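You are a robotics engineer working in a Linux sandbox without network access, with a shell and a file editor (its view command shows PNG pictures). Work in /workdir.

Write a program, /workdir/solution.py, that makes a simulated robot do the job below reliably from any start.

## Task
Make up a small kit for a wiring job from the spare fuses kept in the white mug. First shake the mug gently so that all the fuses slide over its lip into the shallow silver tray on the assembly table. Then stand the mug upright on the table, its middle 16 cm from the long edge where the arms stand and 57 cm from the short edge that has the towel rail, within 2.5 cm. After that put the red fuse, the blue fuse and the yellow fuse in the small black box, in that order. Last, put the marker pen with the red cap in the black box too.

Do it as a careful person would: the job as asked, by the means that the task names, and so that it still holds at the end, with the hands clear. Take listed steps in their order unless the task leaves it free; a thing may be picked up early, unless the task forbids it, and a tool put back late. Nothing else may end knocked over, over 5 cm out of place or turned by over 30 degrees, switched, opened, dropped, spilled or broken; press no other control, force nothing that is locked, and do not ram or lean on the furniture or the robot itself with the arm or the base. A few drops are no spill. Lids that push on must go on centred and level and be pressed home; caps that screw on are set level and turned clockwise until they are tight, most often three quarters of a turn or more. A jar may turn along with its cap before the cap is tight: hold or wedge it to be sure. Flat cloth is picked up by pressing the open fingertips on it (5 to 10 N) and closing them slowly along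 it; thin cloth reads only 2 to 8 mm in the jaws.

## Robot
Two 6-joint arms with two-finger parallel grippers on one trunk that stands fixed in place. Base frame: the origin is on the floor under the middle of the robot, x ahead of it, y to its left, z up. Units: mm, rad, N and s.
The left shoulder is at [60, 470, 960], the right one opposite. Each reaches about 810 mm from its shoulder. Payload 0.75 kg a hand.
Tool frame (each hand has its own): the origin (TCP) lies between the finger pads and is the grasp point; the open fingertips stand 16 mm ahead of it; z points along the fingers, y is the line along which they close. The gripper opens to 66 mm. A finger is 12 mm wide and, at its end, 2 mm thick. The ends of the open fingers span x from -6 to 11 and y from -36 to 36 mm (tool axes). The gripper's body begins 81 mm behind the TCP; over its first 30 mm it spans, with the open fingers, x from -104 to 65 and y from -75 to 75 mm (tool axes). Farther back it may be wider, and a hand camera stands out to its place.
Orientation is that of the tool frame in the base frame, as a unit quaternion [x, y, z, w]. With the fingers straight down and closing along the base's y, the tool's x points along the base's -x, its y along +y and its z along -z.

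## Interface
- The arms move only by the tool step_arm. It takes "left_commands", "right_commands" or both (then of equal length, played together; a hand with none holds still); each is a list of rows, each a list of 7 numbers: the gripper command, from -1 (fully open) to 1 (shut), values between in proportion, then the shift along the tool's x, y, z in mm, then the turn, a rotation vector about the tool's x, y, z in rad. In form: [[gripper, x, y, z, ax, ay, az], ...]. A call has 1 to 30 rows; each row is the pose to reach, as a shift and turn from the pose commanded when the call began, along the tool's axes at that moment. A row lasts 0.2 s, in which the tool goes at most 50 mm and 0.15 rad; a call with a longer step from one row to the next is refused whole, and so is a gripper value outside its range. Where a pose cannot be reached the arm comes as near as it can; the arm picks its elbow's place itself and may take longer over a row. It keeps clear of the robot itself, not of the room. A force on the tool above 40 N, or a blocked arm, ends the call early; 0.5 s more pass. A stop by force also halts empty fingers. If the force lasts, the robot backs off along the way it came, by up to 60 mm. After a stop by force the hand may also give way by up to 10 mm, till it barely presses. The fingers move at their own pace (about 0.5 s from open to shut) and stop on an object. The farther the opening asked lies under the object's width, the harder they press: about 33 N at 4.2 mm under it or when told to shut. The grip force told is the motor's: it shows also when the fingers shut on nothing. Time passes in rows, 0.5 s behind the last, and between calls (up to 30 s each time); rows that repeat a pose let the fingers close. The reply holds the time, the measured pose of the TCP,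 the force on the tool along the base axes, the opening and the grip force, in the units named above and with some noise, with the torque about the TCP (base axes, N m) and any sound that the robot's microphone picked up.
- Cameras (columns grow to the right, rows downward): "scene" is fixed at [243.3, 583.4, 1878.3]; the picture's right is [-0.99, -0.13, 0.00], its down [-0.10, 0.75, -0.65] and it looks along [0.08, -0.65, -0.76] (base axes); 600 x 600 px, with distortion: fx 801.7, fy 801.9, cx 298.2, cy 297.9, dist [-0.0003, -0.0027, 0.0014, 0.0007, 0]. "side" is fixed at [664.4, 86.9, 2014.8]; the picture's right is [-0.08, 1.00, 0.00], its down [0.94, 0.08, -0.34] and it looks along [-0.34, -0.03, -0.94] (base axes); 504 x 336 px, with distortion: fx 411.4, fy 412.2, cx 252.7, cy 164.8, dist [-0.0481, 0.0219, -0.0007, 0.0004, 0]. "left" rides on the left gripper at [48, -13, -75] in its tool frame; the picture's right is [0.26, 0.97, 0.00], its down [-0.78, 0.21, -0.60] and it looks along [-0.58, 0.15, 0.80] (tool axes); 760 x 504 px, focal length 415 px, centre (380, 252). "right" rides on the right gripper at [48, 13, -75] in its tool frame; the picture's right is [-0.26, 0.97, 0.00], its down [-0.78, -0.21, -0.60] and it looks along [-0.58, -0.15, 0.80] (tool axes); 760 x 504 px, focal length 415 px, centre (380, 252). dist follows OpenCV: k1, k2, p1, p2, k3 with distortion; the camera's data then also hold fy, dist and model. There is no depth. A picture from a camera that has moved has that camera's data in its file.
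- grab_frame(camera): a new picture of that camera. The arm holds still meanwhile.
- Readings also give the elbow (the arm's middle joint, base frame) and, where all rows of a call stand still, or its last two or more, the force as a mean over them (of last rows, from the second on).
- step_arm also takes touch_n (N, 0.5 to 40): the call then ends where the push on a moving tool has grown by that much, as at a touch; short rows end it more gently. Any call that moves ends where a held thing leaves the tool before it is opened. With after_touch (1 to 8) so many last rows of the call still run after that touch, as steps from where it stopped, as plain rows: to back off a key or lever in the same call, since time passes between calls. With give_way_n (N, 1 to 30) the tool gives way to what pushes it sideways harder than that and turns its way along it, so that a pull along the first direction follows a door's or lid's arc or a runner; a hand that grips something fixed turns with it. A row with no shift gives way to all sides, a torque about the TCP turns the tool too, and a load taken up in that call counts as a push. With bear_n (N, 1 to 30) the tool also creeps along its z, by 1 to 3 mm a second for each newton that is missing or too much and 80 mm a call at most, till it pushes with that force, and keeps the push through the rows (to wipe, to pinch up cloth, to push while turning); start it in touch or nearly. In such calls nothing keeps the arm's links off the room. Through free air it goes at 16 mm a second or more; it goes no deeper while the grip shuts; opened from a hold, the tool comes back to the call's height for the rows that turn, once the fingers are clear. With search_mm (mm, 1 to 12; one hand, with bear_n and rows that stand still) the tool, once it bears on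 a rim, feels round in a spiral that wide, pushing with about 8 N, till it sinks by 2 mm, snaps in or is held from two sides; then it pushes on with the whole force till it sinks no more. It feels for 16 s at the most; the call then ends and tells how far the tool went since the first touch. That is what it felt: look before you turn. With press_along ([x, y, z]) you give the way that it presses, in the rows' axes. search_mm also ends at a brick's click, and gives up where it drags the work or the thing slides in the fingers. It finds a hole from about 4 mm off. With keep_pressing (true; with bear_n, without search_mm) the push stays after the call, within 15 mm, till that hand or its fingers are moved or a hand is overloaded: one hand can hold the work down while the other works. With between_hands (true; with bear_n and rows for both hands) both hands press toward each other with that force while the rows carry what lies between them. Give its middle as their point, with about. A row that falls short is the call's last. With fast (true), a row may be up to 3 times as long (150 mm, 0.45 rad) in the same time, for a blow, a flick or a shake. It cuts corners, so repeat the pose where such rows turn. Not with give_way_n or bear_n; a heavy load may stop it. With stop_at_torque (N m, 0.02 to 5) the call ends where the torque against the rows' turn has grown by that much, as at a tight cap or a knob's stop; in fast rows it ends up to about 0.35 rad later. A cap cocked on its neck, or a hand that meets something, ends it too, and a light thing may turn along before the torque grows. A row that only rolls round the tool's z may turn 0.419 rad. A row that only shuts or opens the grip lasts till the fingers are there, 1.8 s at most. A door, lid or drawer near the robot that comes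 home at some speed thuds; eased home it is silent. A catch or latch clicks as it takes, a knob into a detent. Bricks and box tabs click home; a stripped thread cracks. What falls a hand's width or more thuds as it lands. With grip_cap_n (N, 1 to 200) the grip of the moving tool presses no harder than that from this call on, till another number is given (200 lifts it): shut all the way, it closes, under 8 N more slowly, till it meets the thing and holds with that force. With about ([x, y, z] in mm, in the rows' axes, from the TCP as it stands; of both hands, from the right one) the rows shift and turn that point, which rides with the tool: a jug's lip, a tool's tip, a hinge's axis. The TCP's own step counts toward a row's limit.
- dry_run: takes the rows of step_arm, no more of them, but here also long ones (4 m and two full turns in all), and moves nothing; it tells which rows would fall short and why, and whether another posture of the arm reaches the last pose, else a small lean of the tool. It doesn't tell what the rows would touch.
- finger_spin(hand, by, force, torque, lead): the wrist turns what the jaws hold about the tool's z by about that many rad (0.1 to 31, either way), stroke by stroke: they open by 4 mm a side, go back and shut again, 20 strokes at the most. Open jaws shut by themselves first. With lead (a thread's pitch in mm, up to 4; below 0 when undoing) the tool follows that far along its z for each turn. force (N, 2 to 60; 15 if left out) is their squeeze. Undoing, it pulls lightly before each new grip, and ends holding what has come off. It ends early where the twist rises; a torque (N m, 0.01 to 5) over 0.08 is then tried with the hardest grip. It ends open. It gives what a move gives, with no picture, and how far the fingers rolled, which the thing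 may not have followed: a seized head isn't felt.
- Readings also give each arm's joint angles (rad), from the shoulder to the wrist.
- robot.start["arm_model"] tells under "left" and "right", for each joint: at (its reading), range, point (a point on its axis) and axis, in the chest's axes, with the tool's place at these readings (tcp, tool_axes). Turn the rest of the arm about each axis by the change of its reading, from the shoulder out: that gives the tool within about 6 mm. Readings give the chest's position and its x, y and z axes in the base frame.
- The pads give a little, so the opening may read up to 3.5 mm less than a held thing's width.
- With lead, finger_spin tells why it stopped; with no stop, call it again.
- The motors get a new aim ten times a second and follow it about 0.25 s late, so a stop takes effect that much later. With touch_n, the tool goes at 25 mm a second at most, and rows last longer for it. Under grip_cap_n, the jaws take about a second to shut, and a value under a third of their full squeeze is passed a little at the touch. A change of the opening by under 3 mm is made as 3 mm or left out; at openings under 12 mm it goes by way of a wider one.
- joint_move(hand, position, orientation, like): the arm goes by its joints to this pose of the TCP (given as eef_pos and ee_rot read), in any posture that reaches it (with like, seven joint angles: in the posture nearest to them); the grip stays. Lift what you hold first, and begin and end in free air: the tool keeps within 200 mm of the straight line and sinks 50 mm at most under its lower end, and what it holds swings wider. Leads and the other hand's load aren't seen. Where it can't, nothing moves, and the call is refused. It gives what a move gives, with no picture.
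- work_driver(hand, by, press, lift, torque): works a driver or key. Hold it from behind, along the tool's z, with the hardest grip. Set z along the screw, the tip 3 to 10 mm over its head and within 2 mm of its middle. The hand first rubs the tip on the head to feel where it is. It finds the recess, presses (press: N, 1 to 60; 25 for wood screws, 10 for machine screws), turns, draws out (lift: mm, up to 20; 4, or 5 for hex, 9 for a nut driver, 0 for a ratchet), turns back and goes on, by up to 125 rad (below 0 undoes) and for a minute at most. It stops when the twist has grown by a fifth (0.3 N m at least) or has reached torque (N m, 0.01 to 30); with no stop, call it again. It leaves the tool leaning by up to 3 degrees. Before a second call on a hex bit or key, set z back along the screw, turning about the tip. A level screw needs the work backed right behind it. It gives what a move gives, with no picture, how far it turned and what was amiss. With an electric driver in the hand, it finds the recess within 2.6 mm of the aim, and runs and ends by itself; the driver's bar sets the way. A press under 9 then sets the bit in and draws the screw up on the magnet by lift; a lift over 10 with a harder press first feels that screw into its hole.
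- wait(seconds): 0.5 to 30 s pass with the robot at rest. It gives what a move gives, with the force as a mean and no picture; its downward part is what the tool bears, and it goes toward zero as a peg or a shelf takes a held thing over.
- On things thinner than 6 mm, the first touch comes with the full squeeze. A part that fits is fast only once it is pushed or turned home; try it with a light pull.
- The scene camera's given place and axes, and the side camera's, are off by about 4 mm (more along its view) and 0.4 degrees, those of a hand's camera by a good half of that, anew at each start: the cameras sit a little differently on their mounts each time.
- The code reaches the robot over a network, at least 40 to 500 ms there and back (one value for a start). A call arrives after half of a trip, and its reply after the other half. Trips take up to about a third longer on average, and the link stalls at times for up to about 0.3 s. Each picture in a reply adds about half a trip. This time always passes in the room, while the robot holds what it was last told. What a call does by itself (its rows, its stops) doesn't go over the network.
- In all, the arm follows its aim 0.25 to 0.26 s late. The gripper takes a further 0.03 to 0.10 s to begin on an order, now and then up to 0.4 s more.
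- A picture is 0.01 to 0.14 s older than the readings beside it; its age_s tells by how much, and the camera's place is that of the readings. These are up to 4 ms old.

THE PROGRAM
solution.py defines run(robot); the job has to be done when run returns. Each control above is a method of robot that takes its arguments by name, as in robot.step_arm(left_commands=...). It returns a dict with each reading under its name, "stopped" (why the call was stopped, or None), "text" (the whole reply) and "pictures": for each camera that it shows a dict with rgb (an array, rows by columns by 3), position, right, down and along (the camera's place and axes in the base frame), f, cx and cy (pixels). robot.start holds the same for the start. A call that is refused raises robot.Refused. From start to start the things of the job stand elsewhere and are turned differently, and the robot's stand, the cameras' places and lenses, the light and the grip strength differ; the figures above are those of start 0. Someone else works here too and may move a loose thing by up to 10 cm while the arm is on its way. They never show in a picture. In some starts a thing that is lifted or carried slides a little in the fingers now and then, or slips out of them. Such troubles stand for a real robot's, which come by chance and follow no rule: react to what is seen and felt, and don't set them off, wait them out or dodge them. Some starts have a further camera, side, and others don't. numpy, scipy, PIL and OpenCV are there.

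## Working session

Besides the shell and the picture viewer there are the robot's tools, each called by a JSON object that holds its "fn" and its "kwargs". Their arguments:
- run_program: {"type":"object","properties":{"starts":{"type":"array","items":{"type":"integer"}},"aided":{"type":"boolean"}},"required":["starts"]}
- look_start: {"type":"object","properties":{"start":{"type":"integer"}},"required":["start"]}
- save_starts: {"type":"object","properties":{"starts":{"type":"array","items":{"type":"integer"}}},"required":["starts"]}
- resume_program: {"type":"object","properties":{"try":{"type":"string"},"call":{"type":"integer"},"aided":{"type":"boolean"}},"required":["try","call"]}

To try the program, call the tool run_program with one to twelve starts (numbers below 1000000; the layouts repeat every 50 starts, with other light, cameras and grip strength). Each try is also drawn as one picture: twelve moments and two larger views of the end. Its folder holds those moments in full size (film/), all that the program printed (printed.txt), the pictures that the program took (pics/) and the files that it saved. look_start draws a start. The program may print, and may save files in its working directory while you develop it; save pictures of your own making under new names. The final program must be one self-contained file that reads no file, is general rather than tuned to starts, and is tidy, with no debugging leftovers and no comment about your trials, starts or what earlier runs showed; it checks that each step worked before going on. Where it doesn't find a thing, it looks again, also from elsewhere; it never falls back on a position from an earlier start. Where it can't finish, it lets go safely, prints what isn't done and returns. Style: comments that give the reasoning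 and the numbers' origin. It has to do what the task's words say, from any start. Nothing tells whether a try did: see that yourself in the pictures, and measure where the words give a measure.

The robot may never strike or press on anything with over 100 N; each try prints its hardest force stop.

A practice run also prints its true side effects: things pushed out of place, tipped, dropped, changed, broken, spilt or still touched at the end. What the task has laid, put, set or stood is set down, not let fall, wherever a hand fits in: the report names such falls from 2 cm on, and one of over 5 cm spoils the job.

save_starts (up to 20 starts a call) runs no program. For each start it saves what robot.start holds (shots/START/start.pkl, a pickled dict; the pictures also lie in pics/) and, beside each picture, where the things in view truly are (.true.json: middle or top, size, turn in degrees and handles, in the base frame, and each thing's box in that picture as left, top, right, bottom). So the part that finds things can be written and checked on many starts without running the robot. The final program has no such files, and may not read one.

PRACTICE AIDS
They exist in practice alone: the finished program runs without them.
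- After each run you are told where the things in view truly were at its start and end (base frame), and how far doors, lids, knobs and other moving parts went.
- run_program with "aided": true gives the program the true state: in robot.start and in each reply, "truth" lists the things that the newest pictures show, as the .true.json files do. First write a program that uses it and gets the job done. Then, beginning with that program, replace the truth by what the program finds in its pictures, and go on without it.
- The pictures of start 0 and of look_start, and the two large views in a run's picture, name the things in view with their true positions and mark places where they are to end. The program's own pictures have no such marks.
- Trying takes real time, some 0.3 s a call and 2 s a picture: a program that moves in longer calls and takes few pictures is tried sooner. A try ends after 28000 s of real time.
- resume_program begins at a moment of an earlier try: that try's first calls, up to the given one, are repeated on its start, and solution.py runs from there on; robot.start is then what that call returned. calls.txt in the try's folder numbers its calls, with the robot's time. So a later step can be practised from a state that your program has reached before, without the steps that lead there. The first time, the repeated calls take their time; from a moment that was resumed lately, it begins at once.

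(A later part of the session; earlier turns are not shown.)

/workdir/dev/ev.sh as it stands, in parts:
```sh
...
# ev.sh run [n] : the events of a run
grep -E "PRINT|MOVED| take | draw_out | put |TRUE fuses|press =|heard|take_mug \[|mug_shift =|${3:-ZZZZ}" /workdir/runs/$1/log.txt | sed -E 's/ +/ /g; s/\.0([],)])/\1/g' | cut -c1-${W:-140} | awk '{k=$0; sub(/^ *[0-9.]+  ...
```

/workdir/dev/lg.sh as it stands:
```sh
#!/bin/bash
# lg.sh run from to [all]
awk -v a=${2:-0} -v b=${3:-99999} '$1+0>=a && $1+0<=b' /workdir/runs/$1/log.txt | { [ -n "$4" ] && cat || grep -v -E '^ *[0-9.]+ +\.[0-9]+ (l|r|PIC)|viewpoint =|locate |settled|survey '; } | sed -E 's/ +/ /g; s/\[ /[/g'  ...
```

```bash
cd /workdir; W=210 dev/lg.sh 033_start143 17 125 all | sed -E 's/ +/ /g; s/\.0([],)])/\1/g' | head -110
```

```text
 17.7 .9 l 9 [301.3 474.7 1159. ] F [-1. 1. -10.] w 66.0 0.1 J [-34 158 190] 
 17.7 .10 PIC scene
 17.7 #7 search mug [482.1 135.7 920. ] h 185 tilt [0. 0.] q 0.81 seen 0.90 ERR [1.1 5.7 0.5] yaw 4.7 ttilt 0 1.2s
 17.7 #8 search tray [513.5 -55. 920. ] h 91 tilt [0. 0.] q 0.87 seen 0.73 ERR [1.5 9. 0. ] yaw 0.5 ttilt 0 0.6s
 17.7 mug_shift = [0.2 -0. 0. ] 
 17.7 .11 PIC scene
 17.7 take_mug [0.2 -0. 0. ]
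 17.7 handle = Plan(0.0 at [410.2 131.5 976. ] h -85 p 30 open 30) 
 17.7 pour = [] 6.8 
 17.7 mug_cost = 6.8 
 17.7 handle = Plan(1.0 at [410.5 127.9 976.8] h -265 p 24 open 30) 
 17.7 pour = [] 12.4 
 17.7 mug_cost = 13.8 
 17.7 locate left mug
 17.7 viewpoint = Plan(0.0 at [389.6 188.8 1054.2] h -38 p 72 open 66) 
 23.9 .12 l 11 [383.6 184.1 1062.6] F [-9. 10. -6.] w 66.0 0.0 J [3 157 122] 
 23.9 .13 PIC left
 23.9 #9 search mug [479.2 131.4 921. ] h 181 tilt [-1.1 0.7] q 0.76 seen 0.90 ERR [-1.8 1.4 1.5] yaw 1.2 ttilt 0 1.0s
 23.9 handle = Plan(0.0 at [407.1 131.6 977. ] h -89 p 30 open 30) 
 23.9 steer left mug Plan(0.0 at [407.1 131.6 977. ] h -89 p 30 open 30) 80 40
 28.6 .14 l 12 [404.9 215.9 1023.3] F [2. -1. 5.] w 66.0 0.0 J [7 196 114] 
 30.3 .15 l 4 [404.9 215.9 1022.2] F [3. -1. 5.] w 29.9 0.0 J [7 196 114] 
 31.7 .16 l 4 [405.1 199.8 1016.3] F [-13. 6. -1.] w 29.9 0.1 J [10 195 110] 
 31.7 .17 PIC left
 31.7 #10 refine mug [487.4 137.5 927.5] h 182 tilt [-2.7 0.7] q 0.85 seen 0.42 ERR [6.4 7.5 8. ] yaw 1.6 ttilt 0 0.6s
 34.6 .18 l 6 [414.5 171.1 1004.8] F [-13. 6. -1.] w 29.9 0.1 J [16 190 103] 
 34.6 .19 PIC left
 34.6 #11 refine mug [486.4 137.7 928.1] h 182 tilt [-2.8 0.8] q 0.77 seen 0.37 ERR [5.4 7.7 8.6] yaw 2.2 ttilt 0 0.6s
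 34.6 steer = [414.4 136.7 984.1] [] 
 37.1 .20 l 4 [413.4 166.2 1001. ] F [5. 1. 7.] w 29.9 0.1 J [16 191 100] 
 38.5 .21 l 4 [412.8 160.4 997.7] F [-13. 8. 0.] w 29.9 0.1 J [18 191 99] 
 39.8 .22 l 3 [413.8 153.8 994.5] F [-12. 6. 0.] w 29.9 0.1 J [19 190 97] 
 41.0 .23 l 3 [413.6 148.5 990.9] F [-12. 6. -1.] w 29.9 0.0 J [20 190 96] 
 42.2 .24 l 3 [413.2 142.9 986.3] F [-12. 7. 0.] w 29.9 0.0 J [22 189 95] 
 43.5 .25 l 3 [414.5 136.2 984.8] F [-13. 8. 1.] w 29.9 0.0 J [23 188 93] 
 43.5 press = -0.1 | off [0.1 -0.5 0.7]
 45.1 .26 l 4 [415.6 134.6 987.3] F [-12. 6. 1.] w 11.4 27.4 J [23 187 93] 
 48.5 .27 l 14 [415.3 136.1 1037.2] F [-1. 0. -14.] w 10.3 26.7 J [16 177 100] 
 48.5 .28 PIC left
 48.5 check_grip left _
 48.5 #12 refine mug [484. 142.5 979.5] h -175 tilt [-3.9 7.2] q 0.78 seen 0.22 ERR [4. 10.8 16. ] yaw -0.5 ttilt 9 0.7s
 48.5 LOAD mug [463.3 140.1 1020.6] tilt 8.1 true(last pic) {'centre': [461, 130, 1011], 'tilt': 9, 'yaw': -175.0}
 48.5 swing_mug left [521.3 137.2 0. 0. 0. ] 12
 50.9 .29 l 3 [418.1 134. 1043.8] F [0. 1. -12.] w 10.3 27.0 J [14 174 96] 
 50.9 LOAD mug [468. 136.9 1033.4] tilt 0.3 true(last pic) {'centre': [461, 130, 1011], 'tilt': 9, 'yaw': -175.0}
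 50.9 take_mug = left 
 50.9 LOAD mug [468. 136.9 1033.4] tilt 0.3 true(last pic) {'centre': [461, 130, 1011], 'tilt': 9, 'yaw': -175.0}
 50.9 pour = [] 8.6 
 50.9 swing_mug left [487.4 -64.5 0.7 0. 1.5] 12
 55.7 .30 l 23 [427. -47.5 1118.8] F [-1. 0. -0.] w 0.0 21.3 J [47 117 84] stopped in row 18 (left hand): the held thing left the tool; ['heard: thud, thud, thud, thud']
 55.7 PRINT Setback: the left arm was stopped: stopped in row 18 (left hand): the held thing left the tool; the commanded pose is now the measured one
 55.7 recover 
 57.1 .31 l 4 [427. -47.4 1118.8] F [-1. 1. -1.] w 0.0 21.3 J [47 117 84] ['heard: thud']
 58.6 .32 r 4 [300. -470.5 1158.3] F [0. 1. 0.] w 66.0 0.1 J [-34 158 190] 
 58.6 pour 
 58.6 mug_shift 
 58.6 survey mug tray
 62.6 .33 l 17 [301.4 471.4 1153.2] F [13. -0. 10.] w 0.0 21.6 J [-33 160 189] 
 62.6 MOVED tray [512, -64, 935] 90.0 -> [516, -64, 935] 90.0 0
 62.6 MOVED pen [362, -55, 929] -75.0 -> [265, -96, 8] -12.0 54
 62.6 .34 PIC scene
 62.6 #13 search mug [711.1 -272.8 920. ] h 257 tilt [0. 0.] q 0.52 seen 0.91 ERR [365.4 -45.6 936.5] yaw 56.2 ttilt 89 1.2s
 62.6 #14 search tray [517.3 -54.3 920. ] h 91 tilt [0. 0.] q 0.85 seen 0.73 ERR [1.3 9.7 0. ] yaw 0.6 ttilt 0 0.5s
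 62.6 .35 PIC side
 62.6 #15 search mug [716.5 -301.5 920. ] h 118 tilt [0. 0.] q 0.47 seen 0.88 ERR [370.7 -74.3 936.5] yaw -82.8 ttilt 89 1.3s
 62.6 viewpoint = Plan(0.2 at [342.3 -354.6 1188.8] h 17 p 90 open 66) 
 68.2 .36 r 5 [343.7 -354. 1189.8] F [-11. -6. -13.] w 66.0 0.1 J [-8 122 200] 
 68.2 .37 PIC right
 68.2 #16 search mug [680.9 -91.9 925.7] h 317 tilt [0. -1.3] q 0.54 seen 0.70 ERR [335.2 135.3 942.2] yaw 116.2 ttilt 89 1.6s
 68.2 viewpoint = Plan(0.5 at [379.3 -266.7 1176. ] h 69 p 84 open 66) 
 73.0 .38 r 9 [377.3 -268.8 1176.2] F [-13. -8. -12.] w 66.0 0.1 J [9 107 190] 
 73.0 .39 PIC right
 73.0 #17 search mug [720.8 -59.2 923.1] h 73 tilt [-0.6 1. ] q 0.56 seen 0.67 ERR [375.1 167.9 939.6] yaw -127.5 ttilt 89 1.6s
 73.0 viewpoint = Plan(2.1 at [321.4 -67.5 1151. ] h 39 p 72 open 66) 
 77.7 .40 r 8 [319.6 -67.5 1150.2] F [-9. -15. -10.] w 66.0 0.1 J [28 92 164] 
 77.7 .41 PIC right
 77.7 #18 search mug [722.2 -26.6 921.1] h 4 tilt [-1.8 -0.1] q 0.56 seen 0.61 ERR [376.4 200.6 937.6] yaw 162.5 ttilt 89 1.7s
 83.6 .42 r 14 [304.2 -471.5 1155.7] F [12. 0. 8.] w 66.0 0.2 J [-33 159 189] 
 83.6 viewpoint = Plan(0.2 at [336.8 323.6 1176.3] h -44 p 84 open 66) 
 85.8 .43 l 8 [335.1 321.3 1178.4] F [-11. 7. -12.] w 0.0 21.3 J [-15 134 184] 
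 88.5 .44 l 4 [335.3 321.3 1178.4] F [2. -2. 4.] w 66.0 0.0 J [-15 134 184] 
 88.5 .45 PIC left
 88.5 #19 search mug [708.7 16.1 923. ] h 265 tilt [-0. 0.4] q 0.56 seen 0.91 ERR [362.9 243.3 939.5] yaw 63.6 ttilt 89 2.1s
 88.5 PRINT Setback: can't find the mug
 88.5 recover 
 92.8 .46 l 4 [335.4 321.4 1178.3] F [1. -1. 2.] w 66.0 0.1 J [-15 135 184] 
 94.2 .47 r 4 [302.6 -471.9 1155.2] F [7. 0. 3.] w 66.0 0.0 J [-33 159 189] 
 94.2 pour 
 94.2 mug_shift 
 94.2 survey mug tray
 96.5 .48 l 8 [301. 475.2 1159.2] F [11. -1. 9.] w 66.0 0.2 J [-33 158 190] 
 96.5 .49 PIC scene
 96.5 #20 search mug [711.1 -272.9 920. ] h 257 tilt [0. 0.] q 0.52 seen 0.91 ERR [365.4 -45.7 936.5] yaw 56.3 ttilt 89 1.0s
 96.5 #21 search tray [517.3 -54.2 920. ] h 91 tilt [0. 0.] q 0.85 seen 0.73 ERR [1.3 9.8 0. ] yaw 0.7 ttilt 0 0.6s
 96.5 .50 PIC side
 96.5 #22 search mug [716.6 -301.6 920. ] h 119 tilt [0. 0.] q 0.47 seen 0.88 ERR [370.9 -74.4 936.5] yaw -82.5 ttilt 89 1.4s
 96.5 viewpoint = Plan(0.4 at [359.6 -409.8 1188.8] h 47 p 90 open 66) 
 102.5 .51 r 8 [356.4 -407.9 1194.8] F [-12. -3. -15.] w 66.0 0.1 J [-10 122 201] 
 102.5 .52 PIC right
 102.5 #23 search mug [687.6 -105.1 922.1] h 83 tilt [0.3 -0.7] q 0.61 seen 0.91 ERR [341.9 122.1 938.6] yaw -118.4 ttilt 89 1.7s
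 102.5 viewpoint = Plan(0.6 at [379.3 -266.7 1176. ] h 69 p 84 open 66) 
 106.8 .53 r 6 [378.9 -267.8 1174. ] F [-12. -9. -11.] w 66.0 0.1 J [9 107 190] 
 106.8 .54 PIC right
 106.8 #24 search mug [707.8 -26.8 920.1] h 50 tilt [-1.7 -2.4] q 0.50 seen 0.90 ERR [362.1 200.3 936.6] yaw -151.5 ttilt 89 1.9s
 106.8 viewpoint = Plan(2.0 at [357.8 -111.6 1142.2] h 68 p 72 open 66) 
 111.2 .55 r 6 [359.4 -112.6 1142.4] F [-9. -10. -8.] w 66.0 0.2 J [22 104 159] 
 111.2 .56 PIC right
 111.2 #25 search mug [367.6 -27.9 922. ] h 321 tilt [0.1 -1.2] q 0.43 seen 0.85 ERR [21.9 199.3 938.5] yaw 120.1 ttilt 89 1.7s
 116.7 .57 r 13 [304.8 -470.7 1159.7] F [12. 2. 8.] w 66.0 0.1 J [-32 157 190] 
 116.7 viewpoint = Plan(0.2 at [321.7 290.7 1176.3] h -29 p 84 open 66) 
```

```bash
cd /workdir && wc -l src/*.py && ls runs | tail -30 && cat dev/ev.sh dev/lg.sh dev/build.sh
```

```text
   19 src/00_head.py
  100 src/10_geometry.py
  335 src/20_vision.py
   86 src/30_model.py
  209 src/40_arm.py
  178 src/50_plans.py
  569 src/60_job.py
 1496 total
031_start139
031_start140
031_start142
031_start36
031_start49
031_start60
032_start117
032_start128
032_start138
032_start141
032_start143
032_start144
032_start152
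032_start153
032_start158
032_start161
032_start167
032_start184
033_start102
033_start103
033_start104
033_start106
033_start107
033_start138
033_start143
033_start177
033_start184
033_start188
033_start190
033_start234
#!/bin/bash
# ev.sh run [n] : the events of a run
grep -E "PRINT|MOVED| take | draw_out | put |TRUE fuses|press =|heard|take_mug \[|mug_shift =|${3:-ZZZZ}" /workdir/runs/$1/log.txt | sed -E 's/ +/ /g; s/\.0([],)])/\1/g' | cut -c1-${W:-140} | awk '{k=$0; sub(/^ *[0-9.]+ /,"",k); if(k ~ /^TRUE/){ if(k!=p) print; p=k} else print}' | head -${2:-40}
#!/bin/bash
# lg.sh run from to [all]
awk -v a=${2:-0} -v b=${3:-99999} '$1+0>=a && $1+0<=b' /workdir/runs/$1/log.txt | { [ -n "$4" ] && cat || grep -v -E '^ *[0-9.]+ +\.[0-9]+ (l|r|PIC)|viewpoint =|locate |settled|survey '; } | sed -E 's/ +/ /g; s/\[ /[/g' | cut -c1-${W:-200}
#!/bin/bash
# build.sh [dev]
cd /workdir; cat src/*.py > solution.py; [ "$1" = dev ] && cat dev/spy.py >> solution.py; python -c "import ast;ast.parse(open('/workdir/solution.py').read())" && wc -l solution.py
```

```bash
cd /workdir && cat src/00_head.py src/50_plans.py
```

```text
"""Makes up a fuse kit: pours the fuses from the mug into the tray, stands the mug at its place,
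and puts the red, the blue and the yellow fuse and then the marker pen into the black box.

Things are found by matching their outlines in the pictures: roughly with the fixed cameras, and
exactly with the camera of the hand that is about to touch them. A hand's readings are some
millimetres and degrees off, but its camera is off with it, so every last approach is steered by
that camera. Poses and paths are chosen against a simple model of the hand and of the things.

Units are mm, rad and N, in the base frame. A pose is a pair of a place and a matrix whose columns
are the axes. The sizes of the things and of the fingers were measured in calibrated pictures.
"""
from collections import namedtuple
from copy import copy
from functools import partial
from itertools import chain

import cv2
import numpy as np
from scipy.spatial.transform import Rotation


# ---------------------------------------------------------------------------------- planning

# A pose of the tool, and how it is reached: along the tool's own axis, which keeps the goal in the
# camera's view, and straight down for the last `rise` mm.
Plan = namedtuple("Plan", "cost place axes opening rise")
RISE = 20.0

# Ways to hold loose things: the line to close along, the middle of the hold, its width and its cost.
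HOLDS = {**dict.fromkeys(FUSES, [((1, 0, 0), (0, 0, 0), 29, 0), ((0, 1, 0), (0, BLADE / 2, 0), 32, 0.7),
                                 ((0, 0, 1), (0, 0, 0), 16, 0)]),    # 8 mm thick, and it may lean
         "pen": [((0, 1, 0), (0, 0, 0), 18, 0)]}
WIDTHS = {**dict.fromkeys(FUSES, (29, 32, 8)), "pen": (17,)}
PAD = np.array([3.2, 0.0, 12.0])              # the middle of the last 8 mm of the pads (tool frame)


def way_back(axes, rise, distance):
    """The shift from a planned pose to where the tool is this far before it."""
    up = np.interp(distance, (0, rise, 5 * rise), (0, rise, 0))
    return up * UP - (distance - up) * axes[..., 2]


class Planner:
    """Chooses poses and paths for an arm among these solids. After a setback, `variety` adds random
    costs, so that the next go differs from the last."""

    def __init__(self, arm, solids, variety=0.0):
        self.arm, self.solids, self.variety = arm, solids, variety

    def cheapest(self, places, axes, cost, opening, rise=RISE, stops=(0, 8, 20, 45, 80), room=0.0):
        """The best of these poses, counting the worst that is met at the stops on the way to them.
        A hand that leans on its back brings its housing down, by more if it is truly tilted."""
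        points, stops = self.arm.points(opening, spare=22), [places + way_back(axes, rise, stop) for stop in stops]
        cost = cost + self.variety * RANDOM.random(len(places))
        cost = cost + np.max([strain(self.arm.joints(stop, axes)) for stop in stops], axis=0)
        best = Plan(np.inf, *[None] * 4)
        for few in np.array_split(np.argsort(cost), len(cost) // 300 + 1):
            if cost[few[0]] >= best.cost:
                break
            total = cost[few] + np.max([crowding(self.solids, points, stop[few], axes[few], room) for stop in stops], axis=0)
            i = few[total.argmin()]
            best = min(best, Plan(total.min(), places[i], axes[i], opening, rise), key=lambda plan: plan.cost)
        return best

    def path_cost(self, joints, room):
        """The cost of each path in [path, step, joint]."""
        steps = joints.reshape(-1, 6)
        places, axes = self.arm.poses(steps)
        cost = strain(steps) + crowding(self.solids, self.arm.points(self.arm.width), places, axes, room)
        cost += crowding(self.solids, -HAND * UP[None], places, axes, 25, WRIST_RADIUS)    # low when the mug is tipped
        cost = cost.reshape(joints.shape[:2])
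        return cost.max(axis=1) + 3 * cost.mean(axis=1)

    def route(self, place, axes):
        """A path in joint angles to a pose, lifted from the shoulder as far as things are in the way."""
        share, rises = np.linspace(0, 1, 25)[:, None], np.array([0, 0.07, 0.15, 0.25, 0.4])
        path = self.arm.at + share ** 2 * (3 - 2 * share) * (self.arm.joints(place, axes) - self.arm.at)
        paths = path + np.multiply.outer(rises, np.sin(np.pi * share) * [0, -1, 0, 0, 0, 0])
        return paths[np.argmin(self.path_cost(paths, 15) + 4 * rises), 1:]

    def viewpoint(self, target, distance, slant):
        """A pose that shows the target over the fingertips, seen at about `slant` from the vertical."""
        ray = np.array([0, -0.2, 0.98]) @ self.arm.eye_axes
        turn, pitch, spin = grid(range(-90, 91, 15), range(30, 121, 6), range(-90, 91, 30)).T * DEGREE
        axes = tool_axes(heading_of(target - self.arm.shoulder) + turn, pitch) @ rot(np.outer(spin, UP))
        eyes = target - distance * axes @ ray
        cost = ((np.arccos(-(axes @ ray)[:, 2]) - slant) / 0.25) ** 2 + turn ** 2 + spin ** 2
        return self.cheapest(eyes - axes @ self.arm.eye, axes, cost, OPEN, stops=[0], room=25)

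    def grasp(self, name, fit):
        """Fingertips astride a fuse or the pen, as deep as its underside. A leaning tool reaches
        farther; tight jaws, a skew or a hold off the middle get past walls and neighbours."""
        (centre, frame), plans = pose_of(name, fit), []
        itself = [solid._replace(margin=3, weight=5) for solid in solids_of(name, centre, frame)]
        approach = Planner(self.arm, self.solids + itself, self.variety)
        bottom = (centre + outline(name) @ frame.T)[:, 2].min()
        for line_of_hold, middle, width, price in HOLDS[name]:
            closing, middle = frame @ line_of_hold, centre + frame @ middle
            slope = np.arcsin(closing[2])
            if abs(slope) > 50 * DEGREE:
                continue
            flip, skew, lean, slide, follow = grid((-90, 90), range(-42, 43, 7), range(-50, 51, 10), (-5, 0, 5),
                                                   (0, 1) if abs(slope) > 0.1 else [0]).T
            heading = heading_of(closing) + (flip + skew) * DEGREE
            axes = (rot(np.outer(follow * slope, flat(heading_of(closing) - np.pi / 2)))
                    @ tool_axes(heading, (90 - lean) * DEGREE))
            places = middle + slide[:, None] * flat(heading) - axes @ PAD
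            tips = (axes[:, 2] @ finger_corners(width, [0]).reshape(-1, 3).T).min(axis=1)
            places[:, 2] = max(bottom, middle[2] - abs(closing[2]) * width / 2 - 8) - tips
            cost = price + (skew / 12) ** 2 + (lean / 35) ** 2 + (slide / 7) ** 2 + ((1 - follow) * slope / 0.25) ** 2
            jaws = grid((-2.5, 9), np.linspace(-1, 1, 11) * (width / 2 + 4), (8, 14))
            cost += np.maximum(crowding(self.solids, jaws, places, axes) - 5, 0)    # what else lies between would come along
            plans += [approach.cheapest(places, axes, cost + tight, width + 2 * clearance)
                      for clearance, tight in ((12, 0.5), (8, 0), (4, 1))]
        return min(plans, key=lambda plan: plan.cost)

    def fingertip(self, fit, shift):
        """Shut fingertips on top of a fuse, once it lies flat, where they can draw it along by `shift`."""
        turn, lean, x, y = grid(range(-90, 91, 15), range(0, 46, 5), (-7, 0, 7), (-5, 0, 5)).T
        axes = tool_axes(heading_of(fit.place - self.arm.shoulder) + turn * DEGREE, (90 - lean) * DEGREE)
        tips = fit.place + np.c_[x, y, 0 * x] @ fit.axes.T
        tips[:, 2] = fit.place[2] + (outline("red fuse") @ fit.axes[2]).min() + FUSE_BODY[2]
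        places = tips - axes @ (7, 0, 16)
        cost = (lean / 35) ** 2 + (x / 10) ** 2 + (y / 7) ** 2 + 15 * ramp(lean, 38, 48)    # from 45 degrees they slide off
        cost += crowding(self.solids, self.arm.points(0), places + shift, axes) + strain(self.arm.joints(places + shift + RISE * UP, axes))
        return self.cheapest(places, axes, cost, 0, room=3)

    def wall(self, tray, shift):
        """Fingertips astride a wall of the tray, where they can slide it by `shift`."""
        quarter, share, flip, lean = grid(range(0, 360, 90), np.linspace(-0.7, 0.7, 8), (-90, 90), range(0, 51, 10)).T
        rim = (flat(quarter * DEGREE) + share[:, None] * flat((quarter + 90) * DEGREE)) * (TRAY_SIZE - WALL) / 2
        axes = tool_axes(tray.heading + (quarter + flip) * DEGREE, (90 - lean) * DEGREE)
        places = tray.place + rim @ rot(tray.heading * UP).T + (TRAY_SIZE[2] - 12) * UP - axes @ PAD
        cost = (lean / 35) ** 2 + share ** 2 + strain(self.arm.joints(places + shift, axes))
        return self.cheapest(places, axes, cost, 22, rise=30)

    def drop(self, name, fit, toward):
        """A pose that lays what is held on the floor of the tray or the box, rather near `toward`."""
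        arm, floor = self.arm, fit.place + FLOOR * UP
        if arm.held == "pen":    # longer than the box: 42 degrees leave it 5 mm to each wall
            turn, dip = grid((-138, -42, 42, 138), range(-12, 13, 4)).T
            places, axes = arm.holding_at(floor, rot(np.outer(fit.heading + turn * DEGREE, UP)) @ rot(np.outer(dip * DEGREE, [0, 1, 0])))
            cost, floor = (dip / 5) ** 2, floor + 12 * UP    # just clear of the fuses that lie flat
        else:
            x, y, turn, lean = grid(range(-36, 37, 9), range(-36, 37, 9), range(-105, 106, 15), range(0, 61, 15)).T
            axes = tool_axes(heading_of(floor - arm.shoulder) + turn * DEGREE, (90 - lean) * DEGREE)
            spots = floor + np.c_[x, y, 0 * x] @ rot(fit.heading * UP).T
            places = spots - axes @ arm.grip[0]
            cost = 8 * (1 - (axes @ arm.grip[1])[:, 2, 2] ** 2) + length(spots - toward) / 40
            cost += 100 * (gap(room_in(name, fit), spots + 50 * UP) > -20)
        lowest = np.vstack([arm.load_points(), finger_corners(arm.width, [0]).reshape(-1, 3)])
        places[:, 2] = floor[2] - (axes[:, 2] @ lowest.T).min(axis=1)
        cost += 0.2 * length(arm.joints(places, axes) - arm.at)
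        return self.cheapest(places, axes, cost, arm.width + 8, 200, room=0 if arm.held == "pen" else 7)

    def handle(self, mug):
        """One finger through the mug's handle and one outside it, so that the lip stays free and a
        mug that slides still hangs on a finger."""
        side, pitch = grid((-90, 90), (24, 30, 38, 46)).T * DEGREE
        axes = tool_axes(mug.heading + side, pitch)
        # This height leaves the wedge of the inner finger as much room above as below: 7 mm, or 4 if steep.
        places = mug.place + 72 * flat(mug.heading) + np.outer(60 - pitch / DEGREE / 6, UP) - 2 * axes[..., 2]
        return self.cheapest(places, axes, (pitch / DEGREE - 30) ** 2 / 60, 30, rise=0)

    def pour(self, stance, tray):
        """The stances from which to shake the mug over the tray, coming from `stance`.

        The lip hangs 35 mm short of the tray's middle, since the fuses slide on by about as much,
        and goes to and fro along the tray, so that they don't land in a heap.
        """
        way, spin = grid(stance[2] / DEGREE + np.arange(-120, 121, 10), range(-30, 31, 10)).T * DEGREE
        lips = tray.place - 35 * flat(way)
        stances = np.stack([np.c_[(lips + (-1) ** i * 14 * flat(tray.heading))[:, :2], way, spin, np.full(len(way), tilt)]
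                            for i, tilt in enumerate(SHAKE_TILTS)], axis=1)
        path = np.concatenate([np.linspace(stance, stances[:, 0], 10, axis=1), stances[:, 1:]], axis=1)
        joints = self.arm.joints(*self.arm.holding_at(*mug_poses(path.reshape(-1, 5)))).reshape(len(way), -1, 6)
        cost = (self.path_cost(joints, 0) + 20 * (abs(np.diff(joints, axis=1)).max(axis=(1, 2)) > 0.8)
                + (spin / 0.4) ** 2 + 3 * np.sin(way - tray.heading) ** 2
                + 9 * ramp(joints[..., 2].min(axis=1), 1.2, 0.6) ** 2)    # the load adds to the friction
        return stances[cost.argmin()], cost.min()


# The mug's wall is level at 90 degrees, and by 130 even a fuse that doesn't hop slides down it.
SHAKE_TILTS = np.array([84, 98, 106, 114, 122, 130]) * DEGREE


def mug_poses(stances):
    """Poses of the mug for stances, which are rows of: x and y of the lip's lowest point, the heading
    to pour along, the handle's turn from the top, and the tilt. The mug stays just over the tray's rim."""
    x, y, way, spin, tilt = np.transpose(stances)
    axes = tool_axes(way, tilt - np.pi / 2)
    height = TABLE + TRAY_SIZE[2] + 13 + MUG_HEIGHT * np.maximum(np.cos(tilt), 0) + 15 * ramp(tilt, 1.6, 1.2)
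    return np.c_[x, y, height] - axes @ (MUG_RADIUS, 0, MUG_HEIGHT), axes @ rot(np.outer(np.pi + spin, UP))


def upright_stance(place, heading):
    return np.r_[(place - MUG_RADIUS * flat(heading))[:2], wrap(heading - np.pi), 0, 0]
```

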